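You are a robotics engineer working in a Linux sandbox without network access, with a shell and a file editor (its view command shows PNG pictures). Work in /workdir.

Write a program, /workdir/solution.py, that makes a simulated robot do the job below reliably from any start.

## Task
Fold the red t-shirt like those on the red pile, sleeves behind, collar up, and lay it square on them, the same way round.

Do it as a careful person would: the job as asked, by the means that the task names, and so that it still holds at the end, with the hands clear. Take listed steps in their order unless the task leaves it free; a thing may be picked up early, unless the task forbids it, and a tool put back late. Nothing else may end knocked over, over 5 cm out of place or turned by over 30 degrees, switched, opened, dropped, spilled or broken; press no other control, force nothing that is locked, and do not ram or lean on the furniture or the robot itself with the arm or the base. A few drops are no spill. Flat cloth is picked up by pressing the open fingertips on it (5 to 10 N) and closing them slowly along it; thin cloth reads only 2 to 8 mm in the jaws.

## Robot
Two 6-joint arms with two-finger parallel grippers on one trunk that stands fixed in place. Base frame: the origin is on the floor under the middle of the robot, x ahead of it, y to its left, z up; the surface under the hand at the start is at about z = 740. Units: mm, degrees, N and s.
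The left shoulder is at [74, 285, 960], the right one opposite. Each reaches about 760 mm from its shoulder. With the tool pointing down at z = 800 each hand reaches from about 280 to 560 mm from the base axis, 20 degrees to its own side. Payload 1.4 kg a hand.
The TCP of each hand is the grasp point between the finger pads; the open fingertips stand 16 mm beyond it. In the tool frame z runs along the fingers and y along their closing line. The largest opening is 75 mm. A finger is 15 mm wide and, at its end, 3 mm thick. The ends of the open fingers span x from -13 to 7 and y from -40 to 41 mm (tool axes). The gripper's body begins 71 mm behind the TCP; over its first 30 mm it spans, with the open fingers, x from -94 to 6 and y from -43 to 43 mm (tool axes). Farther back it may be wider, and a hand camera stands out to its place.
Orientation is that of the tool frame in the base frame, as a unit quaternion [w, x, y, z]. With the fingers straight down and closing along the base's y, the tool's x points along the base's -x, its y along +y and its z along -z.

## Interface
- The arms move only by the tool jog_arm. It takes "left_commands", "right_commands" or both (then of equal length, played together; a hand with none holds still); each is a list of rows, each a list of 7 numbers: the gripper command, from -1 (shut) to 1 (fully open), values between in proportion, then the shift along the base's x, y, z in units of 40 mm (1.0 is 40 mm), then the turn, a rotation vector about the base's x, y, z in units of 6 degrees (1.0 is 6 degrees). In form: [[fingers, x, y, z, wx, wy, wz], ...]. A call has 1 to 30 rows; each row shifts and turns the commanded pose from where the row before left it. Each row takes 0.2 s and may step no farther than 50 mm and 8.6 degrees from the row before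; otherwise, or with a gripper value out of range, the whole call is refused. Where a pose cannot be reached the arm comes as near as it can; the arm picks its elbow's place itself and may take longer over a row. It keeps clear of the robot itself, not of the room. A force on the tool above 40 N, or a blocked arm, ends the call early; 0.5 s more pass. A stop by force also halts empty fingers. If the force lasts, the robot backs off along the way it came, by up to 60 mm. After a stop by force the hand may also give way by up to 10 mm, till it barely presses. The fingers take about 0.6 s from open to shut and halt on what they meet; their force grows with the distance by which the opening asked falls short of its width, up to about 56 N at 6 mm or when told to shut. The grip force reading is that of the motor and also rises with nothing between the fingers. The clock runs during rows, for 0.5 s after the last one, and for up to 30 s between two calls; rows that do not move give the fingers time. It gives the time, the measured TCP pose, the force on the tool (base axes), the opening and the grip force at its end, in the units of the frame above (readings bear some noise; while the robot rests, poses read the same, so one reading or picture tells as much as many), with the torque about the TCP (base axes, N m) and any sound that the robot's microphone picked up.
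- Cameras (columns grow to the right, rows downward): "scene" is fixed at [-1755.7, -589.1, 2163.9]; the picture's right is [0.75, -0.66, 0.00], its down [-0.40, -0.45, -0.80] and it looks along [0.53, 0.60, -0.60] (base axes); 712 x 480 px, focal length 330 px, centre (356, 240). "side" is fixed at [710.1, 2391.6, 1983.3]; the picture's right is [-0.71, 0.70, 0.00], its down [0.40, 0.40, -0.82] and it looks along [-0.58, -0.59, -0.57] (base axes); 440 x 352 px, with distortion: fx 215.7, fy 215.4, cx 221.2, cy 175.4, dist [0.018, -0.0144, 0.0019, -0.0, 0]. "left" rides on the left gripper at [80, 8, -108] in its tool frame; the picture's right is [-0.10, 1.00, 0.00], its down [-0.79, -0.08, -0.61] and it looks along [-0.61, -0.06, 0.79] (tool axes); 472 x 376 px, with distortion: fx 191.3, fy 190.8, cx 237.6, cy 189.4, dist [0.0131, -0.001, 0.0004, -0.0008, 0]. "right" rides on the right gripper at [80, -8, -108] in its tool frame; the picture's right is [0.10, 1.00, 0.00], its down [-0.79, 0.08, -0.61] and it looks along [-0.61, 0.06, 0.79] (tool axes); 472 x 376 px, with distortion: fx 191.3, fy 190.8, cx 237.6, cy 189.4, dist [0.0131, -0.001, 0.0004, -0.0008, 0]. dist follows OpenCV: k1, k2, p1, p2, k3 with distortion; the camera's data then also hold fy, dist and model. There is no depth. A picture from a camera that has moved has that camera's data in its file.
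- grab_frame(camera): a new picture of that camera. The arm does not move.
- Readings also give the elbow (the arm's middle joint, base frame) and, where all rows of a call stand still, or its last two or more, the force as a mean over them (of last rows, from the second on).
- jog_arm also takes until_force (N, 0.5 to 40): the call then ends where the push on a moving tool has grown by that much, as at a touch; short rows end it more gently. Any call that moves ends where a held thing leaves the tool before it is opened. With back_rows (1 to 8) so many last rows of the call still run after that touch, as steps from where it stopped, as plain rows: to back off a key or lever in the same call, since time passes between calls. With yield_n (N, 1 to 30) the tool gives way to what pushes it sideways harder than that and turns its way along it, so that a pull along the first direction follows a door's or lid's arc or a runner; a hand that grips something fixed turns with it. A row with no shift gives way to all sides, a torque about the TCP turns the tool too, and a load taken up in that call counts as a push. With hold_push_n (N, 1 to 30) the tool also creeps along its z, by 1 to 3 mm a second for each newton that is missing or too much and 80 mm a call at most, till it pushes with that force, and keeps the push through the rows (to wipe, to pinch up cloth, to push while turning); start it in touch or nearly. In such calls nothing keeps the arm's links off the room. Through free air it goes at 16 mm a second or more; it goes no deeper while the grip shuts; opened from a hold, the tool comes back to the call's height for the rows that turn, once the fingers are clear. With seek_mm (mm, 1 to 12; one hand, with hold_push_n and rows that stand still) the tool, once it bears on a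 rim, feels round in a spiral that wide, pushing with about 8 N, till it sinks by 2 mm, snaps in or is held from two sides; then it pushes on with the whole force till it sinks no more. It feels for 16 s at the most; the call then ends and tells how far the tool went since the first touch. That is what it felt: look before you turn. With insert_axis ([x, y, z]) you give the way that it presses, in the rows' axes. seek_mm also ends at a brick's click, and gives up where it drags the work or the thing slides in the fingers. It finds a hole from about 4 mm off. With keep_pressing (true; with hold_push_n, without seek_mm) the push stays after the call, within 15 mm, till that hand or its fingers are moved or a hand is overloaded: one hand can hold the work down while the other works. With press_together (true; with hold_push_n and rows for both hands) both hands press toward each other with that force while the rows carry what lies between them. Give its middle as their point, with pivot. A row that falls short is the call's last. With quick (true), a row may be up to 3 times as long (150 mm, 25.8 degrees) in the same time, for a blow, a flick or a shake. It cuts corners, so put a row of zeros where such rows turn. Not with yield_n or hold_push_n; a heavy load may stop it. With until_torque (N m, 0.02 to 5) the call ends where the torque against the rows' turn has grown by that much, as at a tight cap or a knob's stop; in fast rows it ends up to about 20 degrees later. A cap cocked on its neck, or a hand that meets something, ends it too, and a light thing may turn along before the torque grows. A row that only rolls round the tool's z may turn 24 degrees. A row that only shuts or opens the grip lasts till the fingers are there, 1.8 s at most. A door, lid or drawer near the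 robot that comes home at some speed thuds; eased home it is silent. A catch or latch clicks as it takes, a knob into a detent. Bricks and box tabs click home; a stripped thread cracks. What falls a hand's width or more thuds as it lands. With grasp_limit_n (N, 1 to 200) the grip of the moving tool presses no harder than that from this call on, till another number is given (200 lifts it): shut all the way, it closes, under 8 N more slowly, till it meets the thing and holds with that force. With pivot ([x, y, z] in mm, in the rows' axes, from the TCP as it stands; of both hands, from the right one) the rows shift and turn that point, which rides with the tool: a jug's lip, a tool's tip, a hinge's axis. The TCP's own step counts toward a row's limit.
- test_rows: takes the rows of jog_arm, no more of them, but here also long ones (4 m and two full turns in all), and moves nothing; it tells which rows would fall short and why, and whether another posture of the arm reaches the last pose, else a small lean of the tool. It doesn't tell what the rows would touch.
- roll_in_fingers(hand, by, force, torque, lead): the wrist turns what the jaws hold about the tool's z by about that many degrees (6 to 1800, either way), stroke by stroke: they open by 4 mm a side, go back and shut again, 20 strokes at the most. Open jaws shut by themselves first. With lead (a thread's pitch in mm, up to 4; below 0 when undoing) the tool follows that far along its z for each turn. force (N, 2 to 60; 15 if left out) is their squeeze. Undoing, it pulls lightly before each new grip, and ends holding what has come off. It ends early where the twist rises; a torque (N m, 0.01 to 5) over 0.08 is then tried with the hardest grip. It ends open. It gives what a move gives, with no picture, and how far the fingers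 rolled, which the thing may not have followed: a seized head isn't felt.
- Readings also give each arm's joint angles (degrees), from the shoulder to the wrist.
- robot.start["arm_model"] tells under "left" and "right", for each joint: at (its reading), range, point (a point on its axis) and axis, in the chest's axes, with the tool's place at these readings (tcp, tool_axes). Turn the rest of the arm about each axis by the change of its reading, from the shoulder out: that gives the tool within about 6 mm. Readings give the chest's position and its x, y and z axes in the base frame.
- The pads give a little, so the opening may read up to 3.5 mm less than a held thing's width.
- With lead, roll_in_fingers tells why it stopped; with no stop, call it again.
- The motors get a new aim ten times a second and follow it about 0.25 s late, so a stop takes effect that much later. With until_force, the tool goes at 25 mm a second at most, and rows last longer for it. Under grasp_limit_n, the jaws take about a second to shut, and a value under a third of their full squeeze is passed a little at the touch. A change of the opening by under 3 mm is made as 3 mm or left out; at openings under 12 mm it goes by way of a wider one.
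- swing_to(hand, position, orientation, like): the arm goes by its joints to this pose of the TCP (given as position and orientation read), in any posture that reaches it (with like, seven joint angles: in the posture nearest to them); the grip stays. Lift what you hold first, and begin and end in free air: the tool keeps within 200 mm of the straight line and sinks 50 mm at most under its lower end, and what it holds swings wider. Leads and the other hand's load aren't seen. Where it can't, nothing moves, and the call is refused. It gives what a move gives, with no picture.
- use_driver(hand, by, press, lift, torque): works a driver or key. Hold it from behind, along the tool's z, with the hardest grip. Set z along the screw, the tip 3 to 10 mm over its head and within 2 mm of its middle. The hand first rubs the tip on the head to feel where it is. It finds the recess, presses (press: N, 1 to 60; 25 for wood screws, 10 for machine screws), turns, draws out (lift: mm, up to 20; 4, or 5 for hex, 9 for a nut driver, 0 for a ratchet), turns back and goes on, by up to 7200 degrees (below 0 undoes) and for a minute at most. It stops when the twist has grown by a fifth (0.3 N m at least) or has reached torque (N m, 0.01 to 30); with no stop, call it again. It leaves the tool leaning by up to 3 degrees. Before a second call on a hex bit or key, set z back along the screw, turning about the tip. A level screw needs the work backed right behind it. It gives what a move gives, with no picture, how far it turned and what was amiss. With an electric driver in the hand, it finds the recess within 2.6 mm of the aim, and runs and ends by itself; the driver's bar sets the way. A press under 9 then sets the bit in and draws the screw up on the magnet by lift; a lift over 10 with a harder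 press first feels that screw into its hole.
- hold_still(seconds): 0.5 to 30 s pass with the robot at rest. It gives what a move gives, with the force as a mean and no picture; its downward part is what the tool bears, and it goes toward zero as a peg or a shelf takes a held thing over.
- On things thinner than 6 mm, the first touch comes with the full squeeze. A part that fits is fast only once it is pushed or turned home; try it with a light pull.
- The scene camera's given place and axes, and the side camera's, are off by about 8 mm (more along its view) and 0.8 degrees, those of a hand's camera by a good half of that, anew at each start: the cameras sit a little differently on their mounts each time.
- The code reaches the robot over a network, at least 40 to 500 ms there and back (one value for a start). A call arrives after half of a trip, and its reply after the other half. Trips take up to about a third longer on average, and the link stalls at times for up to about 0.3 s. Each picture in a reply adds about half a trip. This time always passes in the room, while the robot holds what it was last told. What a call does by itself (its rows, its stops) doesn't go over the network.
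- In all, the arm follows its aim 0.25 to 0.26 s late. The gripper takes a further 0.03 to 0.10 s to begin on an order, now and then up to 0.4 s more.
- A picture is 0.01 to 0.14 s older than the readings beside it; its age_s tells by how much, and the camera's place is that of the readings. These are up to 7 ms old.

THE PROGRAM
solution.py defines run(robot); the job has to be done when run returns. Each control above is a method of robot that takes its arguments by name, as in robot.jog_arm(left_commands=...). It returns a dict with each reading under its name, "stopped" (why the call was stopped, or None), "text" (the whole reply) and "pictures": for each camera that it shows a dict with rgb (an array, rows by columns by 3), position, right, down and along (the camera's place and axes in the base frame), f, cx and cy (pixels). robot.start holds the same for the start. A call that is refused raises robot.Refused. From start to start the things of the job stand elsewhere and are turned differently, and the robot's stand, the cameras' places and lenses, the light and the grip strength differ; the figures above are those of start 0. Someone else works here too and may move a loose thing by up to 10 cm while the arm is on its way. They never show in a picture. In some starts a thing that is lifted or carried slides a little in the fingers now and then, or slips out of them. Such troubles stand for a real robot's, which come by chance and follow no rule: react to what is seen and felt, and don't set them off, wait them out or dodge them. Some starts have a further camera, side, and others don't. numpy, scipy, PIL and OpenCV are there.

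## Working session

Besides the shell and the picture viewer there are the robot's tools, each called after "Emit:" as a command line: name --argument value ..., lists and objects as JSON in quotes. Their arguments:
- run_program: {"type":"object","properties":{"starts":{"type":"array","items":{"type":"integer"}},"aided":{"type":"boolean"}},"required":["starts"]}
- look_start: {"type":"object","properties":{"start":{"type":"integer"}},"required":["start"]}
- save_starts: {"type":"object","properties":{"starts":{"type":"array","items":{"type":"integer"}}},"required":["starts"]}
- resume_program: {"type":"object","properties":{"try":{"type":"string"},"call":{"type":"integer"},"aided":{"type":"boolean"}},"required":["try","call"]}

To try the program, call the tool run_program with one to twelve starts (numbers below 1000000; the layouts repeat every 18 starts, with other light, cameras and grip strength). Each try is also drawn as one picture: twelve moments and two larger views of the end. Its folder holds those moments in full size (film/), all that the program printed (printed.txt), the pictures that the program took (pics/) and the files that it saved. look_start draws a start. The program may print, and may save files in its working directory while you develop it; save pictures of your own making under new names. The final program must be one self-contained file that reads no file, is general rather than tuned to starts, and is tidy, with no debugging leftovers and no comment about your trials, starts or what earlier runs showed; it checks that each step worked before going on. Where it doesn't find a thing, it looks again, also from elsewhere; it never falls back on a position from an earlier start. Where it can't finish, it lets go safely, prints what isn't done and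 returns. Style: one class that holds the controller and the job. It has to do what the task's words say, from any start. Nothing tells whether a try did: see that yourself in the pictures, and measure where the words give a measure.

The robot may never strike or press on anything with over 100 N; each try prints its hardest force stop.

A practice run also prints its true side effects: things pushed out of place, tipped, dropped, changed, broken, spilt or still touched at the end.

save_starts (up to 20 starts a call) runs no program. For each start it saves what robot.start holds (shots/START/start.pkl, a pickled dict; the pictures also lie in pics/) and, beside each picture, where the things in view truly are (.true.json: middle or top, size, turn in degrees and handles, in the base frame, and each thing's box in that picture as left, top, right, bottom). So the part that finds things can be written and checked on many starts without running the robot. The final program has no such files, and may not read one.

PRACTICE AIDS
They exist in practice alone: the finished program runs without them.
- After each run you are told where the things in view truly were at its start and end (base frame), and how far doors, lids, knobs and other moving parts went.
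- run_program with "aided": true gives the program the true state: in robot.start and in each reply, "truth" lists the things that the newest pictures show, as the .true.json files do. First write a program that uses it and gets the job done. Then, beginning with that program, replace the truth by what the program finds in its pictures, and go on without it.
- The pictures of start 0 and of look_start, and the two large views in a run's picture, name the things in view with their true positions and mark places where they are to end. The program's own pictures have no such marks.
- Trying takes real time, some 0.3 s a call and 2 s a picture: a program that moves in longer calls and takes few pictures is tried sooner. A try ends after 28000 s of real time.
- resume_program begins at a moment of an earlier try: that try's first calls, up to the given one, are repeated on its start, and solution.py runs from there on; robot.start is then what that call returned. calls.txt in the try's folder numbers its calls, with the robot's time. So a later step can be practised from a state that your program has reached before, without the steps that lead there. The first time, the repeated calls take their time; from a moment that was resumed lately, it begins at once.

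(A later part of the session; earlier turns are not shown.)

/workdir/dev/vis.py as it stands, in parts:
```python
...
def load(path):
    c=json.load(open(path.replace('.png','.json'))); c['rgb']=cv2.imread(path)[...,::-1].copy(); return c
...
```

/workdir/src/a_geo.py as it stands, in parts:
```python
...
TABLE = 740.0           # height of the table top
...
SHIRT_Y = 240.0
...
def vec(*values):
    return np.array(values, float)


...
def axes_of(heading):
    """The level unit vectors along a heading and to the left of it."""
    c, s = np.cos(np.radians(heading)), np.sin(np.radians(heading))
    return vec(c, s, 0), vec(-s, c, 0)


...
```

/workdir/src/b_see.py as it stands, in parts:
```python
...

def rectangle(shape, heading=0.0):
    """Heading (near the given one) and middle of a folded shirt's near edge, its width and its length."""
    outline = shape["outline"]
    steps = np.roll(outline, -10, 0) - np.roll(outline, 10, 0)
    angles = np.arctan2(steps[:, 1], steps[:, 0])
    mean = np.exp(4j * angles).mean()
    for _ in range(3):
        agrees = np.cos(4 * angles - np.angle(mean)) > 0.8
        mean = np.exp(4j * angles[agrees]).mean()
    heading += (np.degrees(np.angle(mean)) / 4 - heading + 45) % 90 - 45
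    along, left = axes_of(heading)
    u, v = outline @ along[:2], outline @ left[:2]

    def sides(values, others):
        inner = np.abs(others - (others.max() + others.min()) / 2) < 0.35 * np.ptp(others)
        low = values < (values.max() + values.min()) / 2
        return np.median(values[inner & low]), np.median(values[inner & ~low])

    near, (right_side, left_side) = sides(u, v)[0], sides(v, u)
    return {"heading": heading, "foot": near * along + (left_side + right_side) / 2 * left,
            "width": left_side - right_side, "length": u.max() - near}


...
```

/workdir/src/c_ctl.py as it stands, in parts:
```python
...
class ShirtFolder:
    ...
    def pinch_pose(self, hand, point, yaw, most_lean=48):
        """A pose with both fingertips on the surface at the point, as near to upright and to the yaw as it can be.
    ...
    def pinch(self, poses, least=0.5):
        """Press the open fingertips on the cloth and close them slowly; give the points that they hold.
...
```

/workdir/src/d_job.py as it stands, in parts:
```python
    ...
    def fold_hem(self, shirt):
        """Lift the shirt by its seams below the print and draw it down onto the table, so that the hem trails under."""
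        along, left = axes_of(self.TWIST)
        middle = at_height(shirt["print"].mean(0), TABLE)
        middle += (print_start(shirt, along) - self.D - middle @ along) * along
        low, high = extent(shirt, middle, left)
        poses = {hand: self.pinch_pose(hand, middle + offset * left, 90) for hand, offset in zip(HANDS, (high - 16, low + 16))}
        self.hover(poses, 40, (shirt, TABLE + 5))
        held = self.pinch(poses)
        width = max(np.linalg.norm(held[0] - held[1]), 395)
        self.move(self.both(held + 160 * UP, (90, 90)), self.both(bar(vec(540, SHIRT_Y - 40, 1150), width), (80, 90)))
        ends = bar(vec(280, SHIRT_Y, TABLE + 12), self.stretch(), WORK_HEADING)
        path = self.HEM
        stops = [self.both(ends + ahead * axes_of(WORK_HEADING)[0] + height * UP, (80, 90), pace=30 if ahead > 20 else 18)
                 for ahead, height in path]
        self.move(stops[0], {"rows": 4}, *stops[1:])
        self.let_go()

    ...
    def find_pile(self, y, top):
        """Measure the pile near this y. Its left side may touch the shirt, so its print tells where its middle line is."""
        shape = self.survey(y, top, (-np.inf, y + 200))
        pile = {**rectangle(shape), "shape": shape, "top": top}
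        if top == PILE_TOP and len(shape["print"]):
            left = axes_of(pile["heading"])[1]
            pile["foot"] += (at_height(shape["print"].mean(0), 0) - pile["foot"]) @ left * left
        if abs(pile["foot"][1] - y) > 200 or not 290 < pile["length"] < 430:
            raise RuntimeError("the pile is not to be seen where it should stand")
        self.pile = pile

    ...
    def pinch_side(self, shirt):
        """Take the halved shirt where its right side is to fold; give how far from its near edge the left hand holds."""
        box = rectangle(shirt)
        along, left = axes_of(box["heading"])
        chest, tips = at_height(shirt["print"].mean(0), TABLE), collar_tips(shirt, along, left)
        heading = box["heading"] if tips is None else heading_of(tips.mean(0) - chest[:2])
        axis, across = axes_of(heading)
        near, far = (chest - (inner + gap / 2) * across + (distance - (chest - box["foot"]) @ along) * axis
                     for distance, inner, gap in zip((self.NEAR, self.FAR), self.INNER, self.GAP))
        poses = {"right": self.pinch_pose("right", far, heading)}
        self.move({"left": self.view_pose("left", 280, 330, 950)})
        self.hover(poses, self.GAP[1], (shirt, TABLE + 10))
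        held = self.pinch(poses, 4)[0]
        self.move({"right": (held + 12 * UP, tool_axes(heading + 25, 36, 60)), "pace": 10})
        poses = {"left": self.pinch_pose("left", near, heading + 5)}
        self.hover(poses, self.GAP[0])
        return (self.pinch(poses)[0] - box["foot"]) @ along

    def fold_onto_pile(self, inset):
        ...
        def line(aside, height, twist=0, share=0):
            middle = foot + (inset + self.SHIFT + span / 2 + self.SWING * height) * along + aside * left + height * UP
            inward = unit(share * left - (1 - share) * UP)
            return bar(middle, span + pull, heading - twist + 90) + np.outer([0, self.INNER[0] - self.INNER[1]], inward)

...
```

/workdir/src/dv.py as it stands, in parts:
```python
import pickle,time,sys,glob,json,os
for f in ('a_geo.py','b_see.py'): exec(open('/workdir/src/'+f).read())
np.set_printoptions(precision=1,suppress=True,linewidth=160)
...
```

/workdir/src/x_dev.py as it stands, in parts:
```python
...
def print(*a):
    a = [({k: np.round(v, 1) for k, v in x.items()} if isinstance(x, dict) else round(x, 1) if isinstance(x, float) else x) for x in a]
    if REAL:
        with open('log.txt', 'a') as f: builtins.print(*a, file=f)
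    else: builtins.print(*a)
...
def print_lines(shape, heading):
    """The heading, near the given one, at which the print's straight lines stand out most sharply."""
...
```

View /workdir/v/a.png

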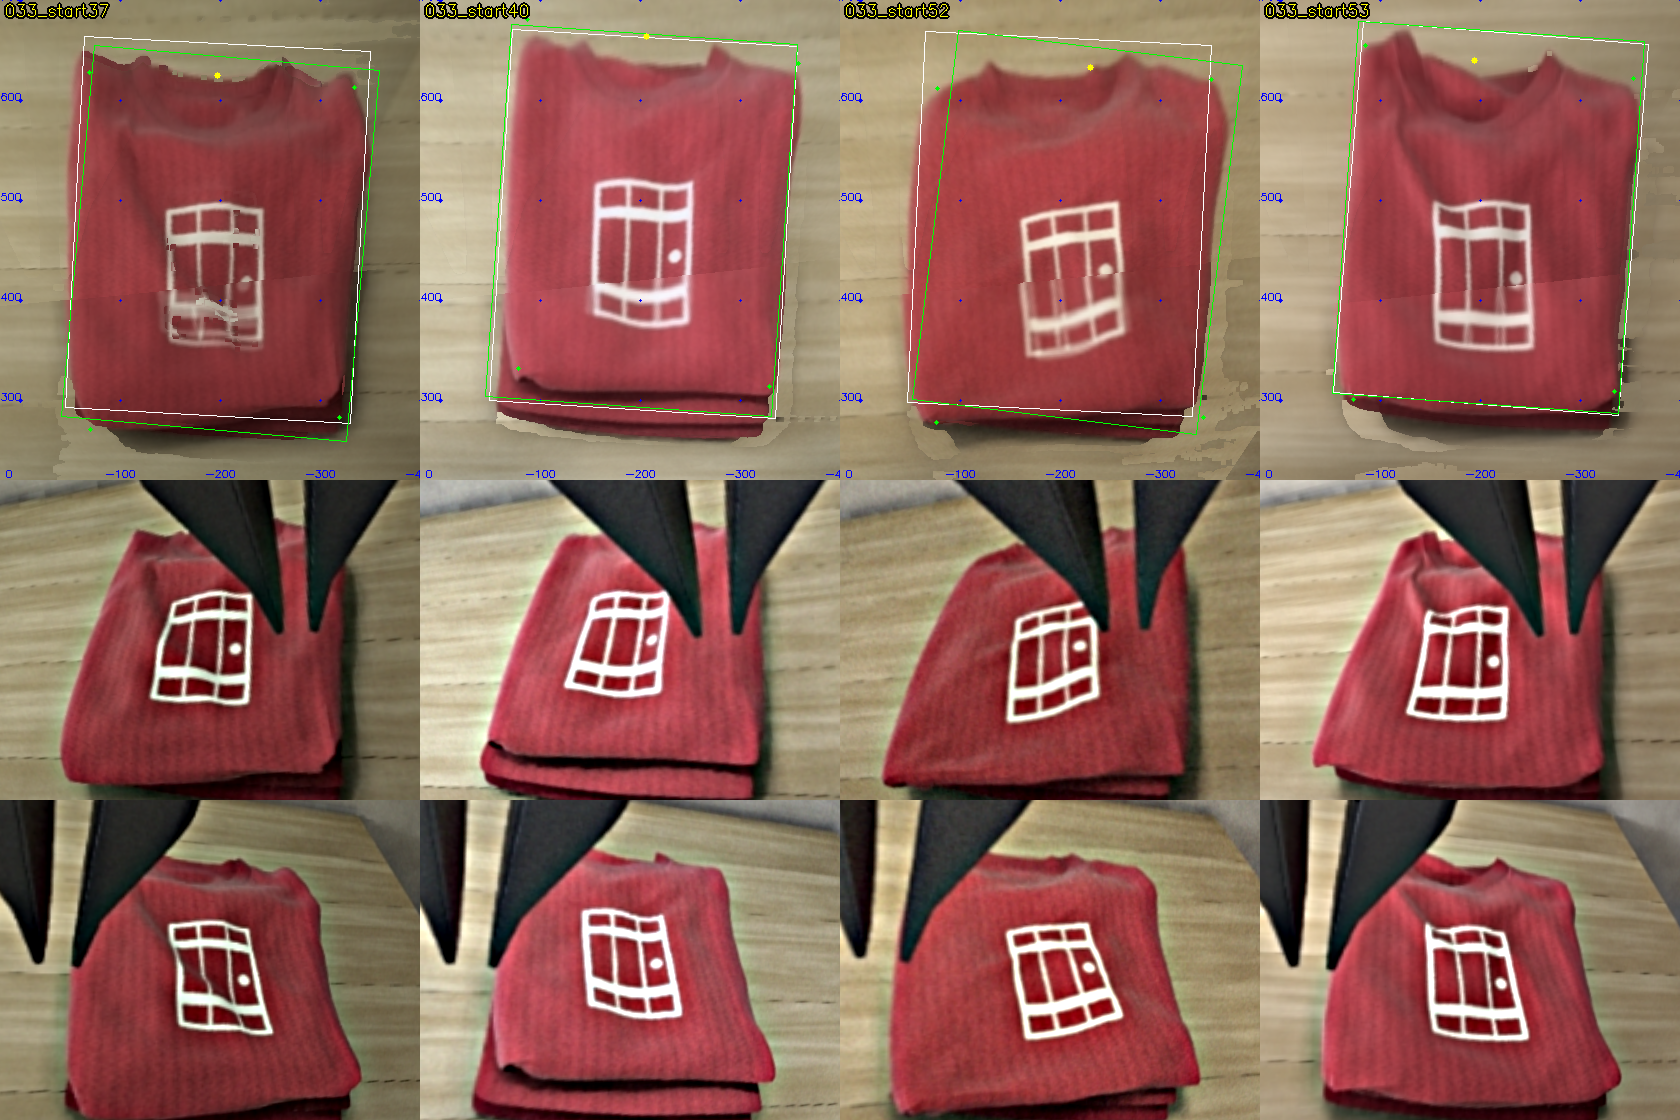

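```bash
cd /workdir/src; for s in 37 40 52 53; do echo == $s; grep "view" ../runs/033_start$s/log.txt | grep heap | cut -c1-75,170-300; sed -n '/saved pushed/,/saved laid/p' ../runs/033_start$s/log.txt | cut -c1-150; done; cat > t9.py <<'E'
from dv import *
exec(open('print_lines.txt').read())
for p in sorted(glob.glob('/workdir/runs/03[1-9]_start*/view*.pkl')):
    cams,z,o,T=pickle.load(open(p,'rb'))
    if o is None or z!=776: continue
    b=rectangle(o); t=T[('f',True)]; h=t['yaw']+90
    if abs(b['foot'][1]+170)<70: print(p[14:],'w',round(b['width']),'true',h,'rect',round(b['heading']-h,1),'warp',round(print_lines(o,b['heading'])-h,1),'weft',round(print_lines(o,b['heading']+90)-90-h,1))
E
python3 t9.py
```

```text
== 37
   view071 heap {'heading': -8.2, 'foot': array([ 258.2, -325.7,    0. ]),  741] open 0.54 top 775.0 ('[426 -353 769]', -8.0) ('[431 -353 749]', -10.0)
   view085 heap {'heading': -3.1, 'foot': array([ 287.3, -145.5,    0. ]),  741] open 0.53 top 775.0 ('[457 -200 769]', -5.0) ('[460 -207 749]', -6.0)
   view119 heap {'heading': -2.3, 'foot': array([ 287.9, -184.7,    0. ]), 03 -222 780] open 0.3 top 821.0 ('[457 -200 769]', -5.0) ('[460 -207 749]', -6.0)
   view133 heap {'heading': -5.3, 'foot': array([ 265., -325.,    0.]), 'wi-374 780] open 0.3 top 820.0 ('[436 -346 769]', -7.0) ('[439 -352 749]', -8.0)
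== saved pushed 92
   collar [[653.2 248.2]
 [629.2 102.6]] axis -10.4 weft -8.0 warp -10.0
   pinch at [517 55 743][-10 27]
#97 829s t183.1 r[519 59 748] e[2 4 17] w72.2
#98 883s t189.0 r[527 65 749] e[10 10 19] w7.0
#99 904s t191.0 r[523 66 756] e[-4 0 -4] w6.9
#100 926s t193.0 l[261 110 812] e[-2 1 2] w40.5
   pinch at [263 109 740][-5 0]
#101 942s t194.6 l[264 108 742] e[1 -1 14] w40.5
#102 974s t197.7 l[264 109 742] e[1 0 17] w1.5
#103 1032s t203.2 l[341 19 1335] e[4 2 -2] w1.5 r[586 -64 1309] e[0 5 -11] w6.7
#104 1043s t204.2 l[337 19 1332] e[5 0 -4] w1.5 r[587 -66 1317] e[-5 5 -4] w6.7
== hang 104
   truth [634 -106 1220] [529 -123 936] [597 -72 1338] [554 -89 1155] [540 -24 864]
#106 1128s t214.1 l[306 -167 1139] e[-4 -199 70] w1.7 r[573 -216 1119] e[-23 -212 62] w6.6
#107 1161s t217.5 l[314 32 1076] e[2 -2 6] w1.7 r[587 3 1054] e[-6 0 -4] w6.6
== reverse 107
   truth [653 1 930] [511 -221 817] [607 -3 1057] [545 -50 891] [503 -221 780]
#110 1257s t225.4 l[281 -320 810] e[2 3 5] w1.7 r[555 -319 805] e[0 2 1] w6.4
== down 110
   truth [625 -197 781] [504 -236 790] [568 -309 794] [541 -174 794] [503 -222 780]
   LAY down REL NR[-173 -131] FR[165 -115] FL[151 151] NL[-197 112] neck [167 18] own [50 -32] [120 -99] [81 33] [48 -18] top 823.0
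== saved laid 112
== 40
   view071 heap {'heading': -10.2, 'foot': array([ 230.1, -467.6,    0. ]),2 752] open 0.48 top 771.0 ('[417 -497 769]', -9.0) ('[421 -495 749]', -12.0)
   view085 heap {'heading': -6.5, 'foot': array([ 256.2, -339.4,    0. ]),  752] open 0.48 top 771.0 ('[448 -358 769]', -7.0) ('[450 -366 749]', -8.0)
   view099 heap {'heading': -3.5, 'foot': array([ 293. , -164.7,    0. ]),  752] open 0.48 top 771.0 ('[480 -201 769]', -4.0) ('[483 -207 749]', -5.0)
   view135 heap {'heading': -4.1, 'foot': array([ 284.9, -193.9,    0. ]), 75 -215 780] open 0.29 top 817.0 ('[480 -201 769]', -4.0) ('[483 -207 749]', -5.0)
   view149 heap {'heading': -5.3, 'foot': array([ 267.8, -342.6,    0. ]), 54 -371 780] open 0.29 top 815.0 ('[460 -348 769]', -6.0) ('[464 -355 749]', -7.0)
   view163 heap {'heading': -8.5, 'foot': array([ 236.6, -482.9,    0. ]), 19 -528 780] open 0.29 top 815.0 ('[427 -496 769]', -9.0) ('[430 -500 749]', -10.0)
== saved pushed 106
   collar [[629.7 302. ]
 [629.9 152. ]] axis -2.8 weft -3.0 warp -5.5
   pinch at [541 91 744][-3 36]
#111 782s t189.4 r[545 93 746] e[4 1 14] w71.7
#112 853s t198.3 r[549 96 746] e[8 5 17] w6.6
#113 870s t200.3 r[546 101 760] e[-4 5 2] w6.4
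#114 888s t202.2 l[282 110 812] e[-1 0 2] w39.8
   pinch at [282 110 740][2 0]
#115 902s t203.6 l[285 107 742] e[3 -3 15] w39.6
#116 931s t206.2 l[285 105 746] e[3 -5 21] w14.3 stopped in row 5 (left hand): the held thing left the tool; the commanded pose is now the 
#117 955s t208.4 l[286 105 742] e[3 -5 17] w2.0
#118 1010s t214.3 l[371 12 1327] e[3 2 -10] w2.0 r[613 -78 1316] e[-3 0 -4] w6.4
#119 1018s t215.5 l[369 11 1324] e[6 -1 -13] w2.0 r[620 -77 1312] e[-1 4 -9] w6.4
#120 1025s t216.3 l[365 15 1324] e[8 0 -13] w2.0 r[622 -76 1317] e[-4 6 -4] w6.4
== hang 120
   truth [677 -111 1197] [625 -136 966] [636 -83 1245] [602 -73 1253] [593 0 848]
#122 1097s t226.0 l[338 -170 1136] e[-9 -194 67] w2.0 r[609 -226 1120] e[-27 -217 59] w6.2
#123 1126s t229.4 l[350 26 1067] e[6 0 -3] w2.0 r[628 -9 1052] e[-6 -1 -7] w6.2
== reverse 123
   truth [698 -24 920] [617 -165 797] [632 -20 977] [596 -21 991] [575 -214 783]
#126 1210s t236.8 l[315 -325 806] e[8 3 2] w2.0 r[593 -330 803] e[-1 0 -1] w6.2
== down 126
   truth [664 -206 780] [617 -188 792] [599 -288 798] [569 -284 786] [575 -215 780]
   LAY down REL NR[-159 -133] FR[164 -142] FL[193 128] NL[-156 112] neck [184 8] own [136 23] [125 -78] [95 -77] [96 -7] top 821.0
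== saved laid 128
== 52
   view073 heap {'heading': -3.2, 'foot': array([ 230.9, -416.3,    0. ]), 29 741] open 0.51 top 769.0 ('[399 -439 769]', -5.0) ('[404 -442 749]', -7.0)
   view087 heap {'heading': -4.0, 'foot': array([ 257.3, -307.1,    0. ]), 29 741] open 0.51 top 769.0 ('[433 -334 769]', -6.0) ('[434 -343 749]', -7.0)
   view101 heap {'heading': -2.8, 'foot': array([ 292.4, -157.5,    0. ]), 29 741] open 0.51 top 769.0 ('[468 -217 769]', -7.0) ('[469 -225 749]', -8.0)
   view135 heap {'heading': -4.9, 'foot': array([ 286. , -186.1,    0. ]), 76 -237 782] open 0.31 top 825.0 ('[468 -217 769]', -7.0) ('[469 -225 749]', -8.0)
   view149 heap {'heading': -2.5, 'foot': array([ 265.3, -306.7,    0. ]), 49 -348 782] open 0.31 top 823.0 ('[441 -327 769]', -6.0) ('[444 -330 749]', -6.0)
   view163 heap {'heading': -1.6, 'foot': array([ 237.2, -430.9,    0. ]), 16 -467 782] open 0.31 top 823.0 ('[407 -446 769]', -6.0) ('[411 -449 749]', -7.0)
== saved pushed 108
   collar [[653.6 304.6]
 [649.7 157.7]] axis -3.1 weft 0.5 warp -1.5
   pinch at [543 97 744][-3 39]
#113 811s t189.2 r[546 100 745] e[3 3 12] w72.2
#114 867s t195.2 r[550 105 745] e[7 8 15] w4.9
#115 885s t197.1 r[544 105 750] e[-6 0 -6] w4.9
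#116 901s t199.0 l[284 120 813] e[1 2 3] w40.1
   pinch at [284 117 740][2 0]
#117 914s t200.4 l[286 116 742] e[3 -1 14] w40.1
#118 953s t204.0 l[287 113 742] e[3 -5 17] w3.9
#119 1009s t209.7 l[362 14 1325] e[6 0 -12] w3.6 r[601 -63 1311] e[-1 7 -10] w4.9
#120 1017s t210.5 l[360 14 1325] e[10 -2 -12] w3.6 r[603 -66 1317] e[-5 7 -4] w4.9
== hang 120
   truth [663 -116 1204] [594 -79 996] [587 -88 1202] [567 -113 1156] [509 -40 871]
#122 1098s t219.9 l[327 -171 1132] e[-16 -199 64] w3.2 r[586 -216 1118] e[-31 -211 61] w4.9
#123 1126s t223.2 l[334 28 1069] e[3 -2 0] w3.2 r[600 3 1055] e[-4 2 -4] w4.9
== reverse 123
   truth [663 -29 923] [577 -113 785] [578 -34 942] [570 -57 885] [472 -232 791]
#126 1215s t230.8 l[305 -325 810] e[5 0 6] w3.2 r[567 -322 805] e[-1 1 1] w4.9
== down 126
   truth [634 -231 781] [571 -134 782] [544 -270 797] [570 -218 783] [476 -237 782]
   LAY down REL NR[-162 -138] FR[156 -117] FL[126 157] NL[-206 116] neck [166 6] own [92 95] [82 -43] [101 11] [10 -19] top 833.0
== saved laid 128
== 53
   view071 heap {'heading': 2.7, 'foot': array([ 305. , -372.8,    0. ]), ' 756] open 0.52 top 775.0 ('[491 -362 769]', 4.0) ('[495 -355 749]', 1.0)
   view085 heap {'heading': 0.0, 'foot': array([ 302., -297.,    0.]), 'wid6] open 0.52 top 775.0 ('[489 -294 769]', 0.0) ('[493 -295 749]', -1.0)
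   view099 heap {'heading': -4.7, 'foot': array([ 296.4, -195.7,    0. ]), 7 756] open 0.52 top 775.0 ('[483 -208 769]', -4.0) ('[487 -214 749]', -5.0)
   view133 heap {'heading': -4.8, 'foot': array([ 298. , -191.2,    0. ]), 23 -237 780] open 0.3 top 818.0 ('[483 -208 769]', -4.0) ('[487 -214 749]', -5.0)
   view147 heap {'heading': 4.4, 'foot': array([ 314.8, -364.1,    0. ]), '4 -374 780] open 0.3 top 818.0 ('[500 -349 769]', 4.0) ('[503 -345 749]', 3.0)
== saved pushed 106
   collar [[641.1 258. ]
 [619.  117.8]] axis -8.8 weft -7.0 warp -8.5
   pinch at [521 63 743][-9 27]
#111 906s t200.6 r[524 64 748] e[3 1 17] w71.5
#112 1007s t211.0 r[529 68 748] e[8 6 20] w6.8
#113 1026s t213.0 r[526 69 759] e[-3 1 -1] w6.5
#114 1046s t214.9 l[263 110 811] e[-2 1 0] w40.3
   pinch at [265 109 740][-4 0]
#115 1061s t216.4 l[267 105 740] e[2 -3 12] w40.4
#116 1135s t223.9 l[267 105 740] e[2 -3 15] w5.7
#117 1195s t229.7 l[364 7 1328] e[4 1 -8] w1.7 r[606 -82 1311] e[0 5 -10] w6.5
#118 1204s t230.6 l[361 8 1326] e[6 0 -9] w1.7 r[607 -85 1317] e[-5 4 -4] w6.5
== hang 118
   truth [667 -112 1201] [569 -121 941] [637 -81 1314] [576 -88 1155] [557 -21 852]
#120 1286s t240.5 l[324 -175 1138] e[-11 -195 66] w1.7 r[588 -235 1119] e[-26 -219 62] w6.4
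#121 1316s t243.9 l[339 20 1070] e[3 -3 0] w1.7 r[608 -15 1051] e[-6 -1 -8] w6.4
== reverse 121
   truth [679 -20 915] [554 -215 802] [638 -13 1030] [567 -46 885] [523 -237 781]
#124 1394s t251.7 l[294 -329 805] e[2 2 1] w1.7 r[566 -337 805] e[-2 1 0] w6.3
== down 124
   truth [640 -194 781] [549 -239 786] [589 -305 794] [547 -198 803] [523 -237 780]
   LAY down REL NR[-178 -132] FR[146 -133] FL[163 134] NL[-191 119] neck [156 25] own [68 -26] [113 -89] [63 14] [42 -26] top 823.0
== saved laid 126
031_start36/view113.pkl w 331 true -5.0 rect 1.1 warp -1.4 weft 0.6
031_start42/view099.pkl w 323 true -4.0 rect 0.6 warp -0.9 weft 0.6
031_start45/view112.pkl w 323 true -3.0 rect -0.4 warp -1.4 weft -1.9
031_start47/view113.pkl w 311 true -8.0 rect 4.2 warp 2.2 weft 2.2
031_start47/view127.pkl w 310 true -7.0 rect 3.1 warp 1.6 weft 1.6
032_start36/view113.pkl w 327 true -4.0 rect 0.5 warp -0.0 weft -1.0
032_start46/view099.pkl w 314 true -4.0 rect -0.1 warp -1.1 weft 0.4
032_start47/view113.pkl w 303 true -7.0 rect 3.5 warp 1.5 weft 2.0
032_start47/view127.pkl w 304 true -7.0 rect 3.5 warp 2.5 weft 1.5
033_start37/view085.pkl w 350 true -5.0 rect 1.9 warp 0.4 weft 0.9
033_start40/view099.pkl w 319 true -4.0 rect 0.5 warp -0.5 weft 0.5
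033_start52/view101.pkl w 332 true -7.0 rect 4.2 warp 2.7 weft 3.7
033_start53/view099.pkl w 266 true -4.0 rect -0.7 warp -1.2 weft 0.3
```

```bash
cd /workdir/src; grep -h -i -B3 -A1 "refused" ../runs/02[4-9]*/log.txt ../runs/03*/log.txt | cut -c1-250 | head -30; cp d_job.py old/d_job_033.py; python3 - <<'E'
s=open('d_job.py').read()
old=s[s.index('        axis, across = axes_of(heading)\n'):s.index('        poses = {"right": self.pinch_pose("right", far, heading)}')]
new='''        axis, across = axes_of(heading)

        def at_edge(aside):
            point = chest - aside * across
            return point - (point - box["foot"]) @ along / (axis @ along) * axis

        near = at_edge(self.INNER[0] + self.GAP[0] / 2) + self.NEAR * axis
        far = at_edge(0) + self.FAR * axis - (self.INNER[1] + self.GAP[1] / 2) * across
'''
s=s.replace(old,new)
s=s.replace('return (self.pinch(poses)[0] - box["foot"]) @ along','return (self.pinch(poses)[0] - at_edge(0)) @ axis')
s=s.replace("np.outer([0, self.INNER[0] - self.INNER[1]], inward)","np.outer([0, self.STAGGER], inward)")
s=s.replace('pile = {**rectangle(shape), "shape": shape, "top": top}','pile = {**rectangle(shape, y + 90), "shape": shape, "top": top}')
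s=s.replace("vec(280, SHIRT_Y, TABLE + 12)","vec(286, SHIRT_Y, TABLE + 12)")
open('d_job.py','w').write(s)
s=open('b_see.py').read()
old=s[s.index('def rectangle'):s.index('    along, left = axes_of(heading)\n    u, v')]
new='''def rectangle(shape, clear_to=np.inf):
    """Heading (judged up to this y) and middle of a folded shirt's near edge, its width and its length."""
    outline = shape["outline"]
    steps = (np.roll(outline, -10, 0) - np.roll(outline, 10, 0))[outline[:, 1] < max(clear_to, outline[:, 1].min() + 100)]
    angles = np.arctan2(steps[:, 1], steps[:, 0])
    mean = np.exp(4j * angles).mean()
    for _ in range(3):
        agrees = np.cos(4 * angles - np.angle(mean)) > 0.8
        mean = np.exp(4j * angles[agrees]).mean()
    heading = np.degrees(np.angle(mean)) / 4
'''
s=s.replace(old,new); open('b_see.py','w').write(s)
E
cat > t9.py <<'E'
from dv import *
exec(open('print_lines.txt').read())
for d in sorted(glob.glob('/workdir/runs/03[1-9]_start*')):
  out=[]
  for p in sorted(glob.glob(d+'/view*.pkl')):
    cams,z,o,T=pickle.load(open(p,'rb'))
    if o is None or z!=776: continue
    t=T[('f',True)]; h=t['yaw']+90; b=rectangle(o,o['print'][:,1].mean()+100)
    out.append(f"{rectangle(o)['heading']-h:.1f}/{b['heading']-h:.1f}/{(print_lines(o,b['heading'])+print_lines(o,b['heading']+90)-90)/2-h:.1f}")
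  print(d[14:],*out)
E
python3 t9.py
```

```text
    self.fold_and_stack(shirt, pile)
    ~~~~~~~~~~~~~~~~~~~^^^^^^^^^^^^^
  File "solution.py", line 864, in fold_and_stack
    except (RuntimeError, self.robot.Refused):
    ...<3 lines>...
031_start36 -1.6/-1.4/0.1 -0.6/-0.5/-0.5 -0.0/0.0/0.3 1.1/-0.2/-0.4
031_start42 -0.3/-0.4/0.8 -0.1/-0.4/-0.4 0.6/-0.6/-0.4
031_start45 -2.8/-2.7/-1.7 -1.0/-1.0/0.0 -1.5/-1.6/-1.6 -0.4/-1.5/-1.5
031_start47 0.9/0.8/2.1 1.8/1.7/2.0 1.8/1.7/0.9 4.2/2.9/2.2 3.1/2.0/2.0
032_start36 -1.6/-1.5/0.2 -0.7/-0.8/-0.8 -0.8/-0.8/-1.0 0.5/-0.7/-0.4
032_start37 7.7/7.7/-12.3 7.3/20.9/-3.9 8.0/20.4/-4.4
032_start46 -2.0/-1.9/-1.2 -0.8/-1.2/-0.7 -0.1/-1.4/-1.2
032_start47 0.9/0.7/2.7 1.7/1.6/2.6 2.3/2.1/2.6 3.5/2.1/1.6 3.5/2.4/1.9
033_start37 -0.2/0.4/1.7 1.9/0.6/1.1
033_start40 -1.2/-0.8/0.2 0.5/0.5/0.8 0.5/0.2/0.7
033_start52 1.8/2.1/4.1 2.0/1.9/3.4 4.2/2.4/3.2
033_start53 -1.3/-1.4/-0.1 0.0/-0.1/-0.1 -0.7/-0.6/-0.6
```

```bash
cd /workdir/src; cat y_full.py; cat x_dev.py; cat ../mk; wc -l *.py
```

```text
RESUME = None
def configure(d):
    d.D, d.TWIST, d.INNER, d.NEAR, d.FAR, d.GAP = 69, 2.0, (117, 101), 16, 275, (40, 72)
    d.TILT, d.SWING, d.SWEEP, d.PULL, d.SHIFT = 55, 0.055, 14, 12, 6
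    d.HEM = [(420,385),(418,345),(392,305),(358,268),(285,228),(200,178),(112,110),(50,52),(18,18),(0,0)]
    d.HIGH = [(-45, 555, 16, 0), (-45, 480, 14, 0), (-25, 400, 10, 0), (15, 340, 7, 45)]
    d.MID = [(85, 300, 6), (155, 288, 5), (212, 288, 4)]
    d.PATH = [(150, 282), (107, 260), (58, 174), (23, 100), (-3, 58), (-65, 42), (-130, 32), (-135, 22)]
TEST = None


import os, pickle, time, builtins, traceback
np.set_printoptions(precision=1, suppress=True, linewidth=200, legacy='1.25')
REAL = os.getcwd().startswith('/workdir/runs')
START = int(os.getcwd().split('start')[-1].split('_')[0]) if REAL else int(os.environ.get('S', 0))
def print(*a):
    a = [({k: np.round(v, 1) for k, v in x.items()} if isinstance(x, dict) else round(x, 1) if isinstance(x, float) else x) for x in a]
    if REAL:
        with open('log.txt', 'a') as f: builtins.print(*a, file=f)
    else: builtins.print(*a)
def I(v): return str([int(round(x)) for x in v]).replace(',', '')
class Spy:
    def __init__(s, r): s.r = r; s.n = 0; s.start = r.start; s.truth = {}
    def __getattr__(s, name):
        if name == 'Refused': return s.r.Refused
        def call(**kw):
            s.n += 1; out = getattr(s.r, name)(**kw)
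            for t in out.get('truth', []): s.truth[(t['name'][0], t['centre'][2] > 760 and 'size' in t and 'neck' not in t)] = t
            return out
        return call


def print_lines(shape, heading):
    """The heading, near the given one, at which the print's straight lines stand out most sharply."""
    def sharpness(angle):
        across = shape["print"] @ axes_of(angle)[1][:2]
        counts = ndimage.gaussian_filter1d(np.bincount((across - across.min()).astype(int) + 5).astype(float), 2)
        return (counts ** 2).sum()

    return max(heading + np.arange(-25, 25.1, 0.5), key=sharpness)

def rel(T):
    p=T.get(('f',True)); t=T.get(('r',False))
    if not p or not t: return ''
    al,le=axes_of(p['yaw']+90); f=lambda q:I([(np.array(q)-p['centre'])@al,(np.array(q)-p['centre'])@le])
    cs=sorted(t['corners'],key=lambda c:np.arctan2((np.array(c)-p['centre'])@le,(np.array(c)-p['centre'])@al))
    return 'REL '+' '.join(n+f(c) for n,c in zip(('NR','FR','FL','NL'),cs))+' neck '+f(t['neck'])+' own '+' '.join(f(c) for c in t['own_corners'])
class Dev(ShirtFolder):
    def __init__(s, robot):
        super().__init__(Spy(robot)); s.t0 = time.time(); s.views = []
    @property
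    def T(s): return s.robot.truth.get(('r', False))
    def jog(s, rows):
        super().jog(rows); L = s.state
        extra = [l[:90] for l in L['text'].split('\n') if l and not l.startswith(('time', 'left_', 'right_', 'chest')) and 'joints allow' not in l]
        if REAL and (s.holding or extra or L['stopped'] or min(s.gaps.values()) == 0 or s.fingertips('right')[0][2] < 775):
            print(f"#{s.robot.n} {time.time() - s.t0:.0f}s t{L['time']}", *[f"{h[0]}{I(s.fingertips(h)[0])} e{I(s.lag(h))} w{L[h + '_gripper_width']}" for h in rows[0]], *extra)
    def mark(s, tag):
        print('==', tag, s.robot.n)
        if REAL and s.T:
            s.robot.grab_frame(camera='scene')
            if tag == 'reverse':
                s.views = []; s.picture('left'); pickle.dump((s.views, 786, None, dict(s.robot.truth)), open(f'mark{s.robot.n:03d}.pkl', 'wb'))
            print('   truth', I(s.T['neck']), *[I(c) for c in s.T['own_corners']])
            if tag.startswith('down'): print('   LAY', tag, rel(s.robot.truth), 'top', s.T['top_z'])
    def stretch(s):
        out = super().stretch(); s.mark('hang'); return out
    def put_down(s):
        print('!! MISHAP', traceback.format_exc()); super().put_down()
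    def survey(s, y, height, *a):
        s.views = []; out = super().survey(y, height, *a)
        if not REAL: return out
        pickle.dump((s.views, height, out, dict(s.robot.truth)), open(f'view{s.robot.n:03d}.pkl', 'wb'))
        print(f'   view{s.robot.n:03d}', stage_of(out), rectangle(out), *[(I(t['neck']) + ' '.join(I(c) for c in t['own_corners']) + f" open {t['lies_open']} top {t['top_z']}") if 'neck' in t else (I(t['centre']), t['yaw'] + 90) for t in s.robot.truth.values()])
        if height > 780: print('  ', rel(s.robot.truth))
        return out
    def picture(s, hand):
        c = super().picture(hand); s.views.append(c); return c
    def calibrate(s):
        c = super().calibrate(); pickle.dump((c, 744, None, dict(s.robot.truth)), open('view000.pkl', 'wb'))
        print('   cal', *[np.r_[np.degrees(e[:6]), e[21:]] for e in s.errors.values()]); return c
    def hover(s, poses, *a):
        s.views = []
        try: super().hover(poses, *a)
        finally:
            if REAL and s.views: pickle.dump((s.views, 744, poses, dict(s.robot.truth)), open(f'hover{s.robot.n:03d}.pkl', 'wb'))
    def pinch(s, poses, *a):
        print('   pinch at', *[I(p) + I([heading_of(-R[:, 0]), np.degrees(np.arccos(-R[2, 2]))]) for p, R in poses.values()])
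        return super().pinch(poses, *a)
    def push(s, travel, turn, clearance):
        print('   push', middle_of(s.pile), travel, turn, clearance); return super().push(travel, turn, clearance)
    def pushing_poses(s, *a):
        out = super().pushing_poses(*a)
        if out: R = out[0][1][1]; print('   tool z', R[:, 2] * 100, 'gap', out[1], 'from', out[0][0][0], 'reach', ''.join(str(int(s.reaches('right', *p))) for p in out[0]))
        return out
    def spread_out(s, *a): super().spread_out(*a); s.save('spread')
    def fold_hem(s, *a): super().fold_hem(*a); s.save('T1')
    def pinch_side(s, shirt):
        s.save('pushed', shirt=shirt); box = rectangle(shirt); tips = collar_tips(shirt, *axes_of(box['heading']))
        print('   collar', tips, 'axis', None if tips is None else heading_of(tips.mean(0) - shirt['print'].mean(0)), 'weft', print_lines(shirt, 90) - 90, 'warp', print_lines(shirt, 0))
        return super().pinch_side(shirt)
    def fold_onto_pile(s, inset): super().fold_onto_pile(inset); s.save('laid')
    def save(s, tag, **kw):
        print('== saved', tag, s.robot.n)
        if REAL: pickle.dump(dict(kw, errors=s.errors, arms=s.arms, n=s.robot.n, home=s.home, pile=s.pile), open(f'state_{tag}.pkl', 'wb'))
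RUN = int(os.getcwd().split('runs/')[-1][:3]) if REAL else int(os.environ.get('R', 0))
def run(robot):
    st = pickle.load(open(f'/workdir/runs/{RESUME}_start{START}/state_pushed.pkl', 'rb')) if RESUME and REAL else None
    if st and 'arm_model' not in robot.start:
        robot.start['arm_model'] = pickle.load(open(f'/workdir/shots/{START % 18}/start.pkl', 'rb'))['arm_model']
    d = Dev(robot); configure(d)
    try:
        if st:
            d.errors, d.arms, d.robot.n = st['errors'], st['arms'], st['n']; d.start_from_readings(); d.gaps = {h: 8 for h in HANDS}
            d.robot.grab_frame(camera='scene'); d.home, d.pile = st['home'], st['pile']
            d.fold_onto_pile(d.pinch_side(st['shirt'])); d.find_pile(d.pile['foot'][1], PILE_TOP + 16)
        elif TEST: TEST(d)
        else: d.work()
    except Exception: print(traceback.format_exc())
cd /workdir/src; cat a_geo.py b_see.py c_ctl.py d_job.py x_dev.py y_cfg.py > ../solution.py; date
  231 a_geo.py
  195 b_see.py
  272 c_ctl.py
  245 d_job.py
   23 dv.py
   17 ev.py
   55 fake.py
   22 fake_cfg.py
   10 last.py
    7 raw.py
   22 reg.py
   17 show.py
   14 t1.py
   27 t2.py
    7 t3.py
   17 t4.py
   16 t5.py
   16 t6.py
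   12 t7.py
   15 t8.py
   10 t9.py
   16 t_cal.py
  110 x_dev.py
    9 y_cfg.py
    9 y_full.py
    4 y_look.py
   12 y_push.py
   16 zoom.py
 1426 total
```

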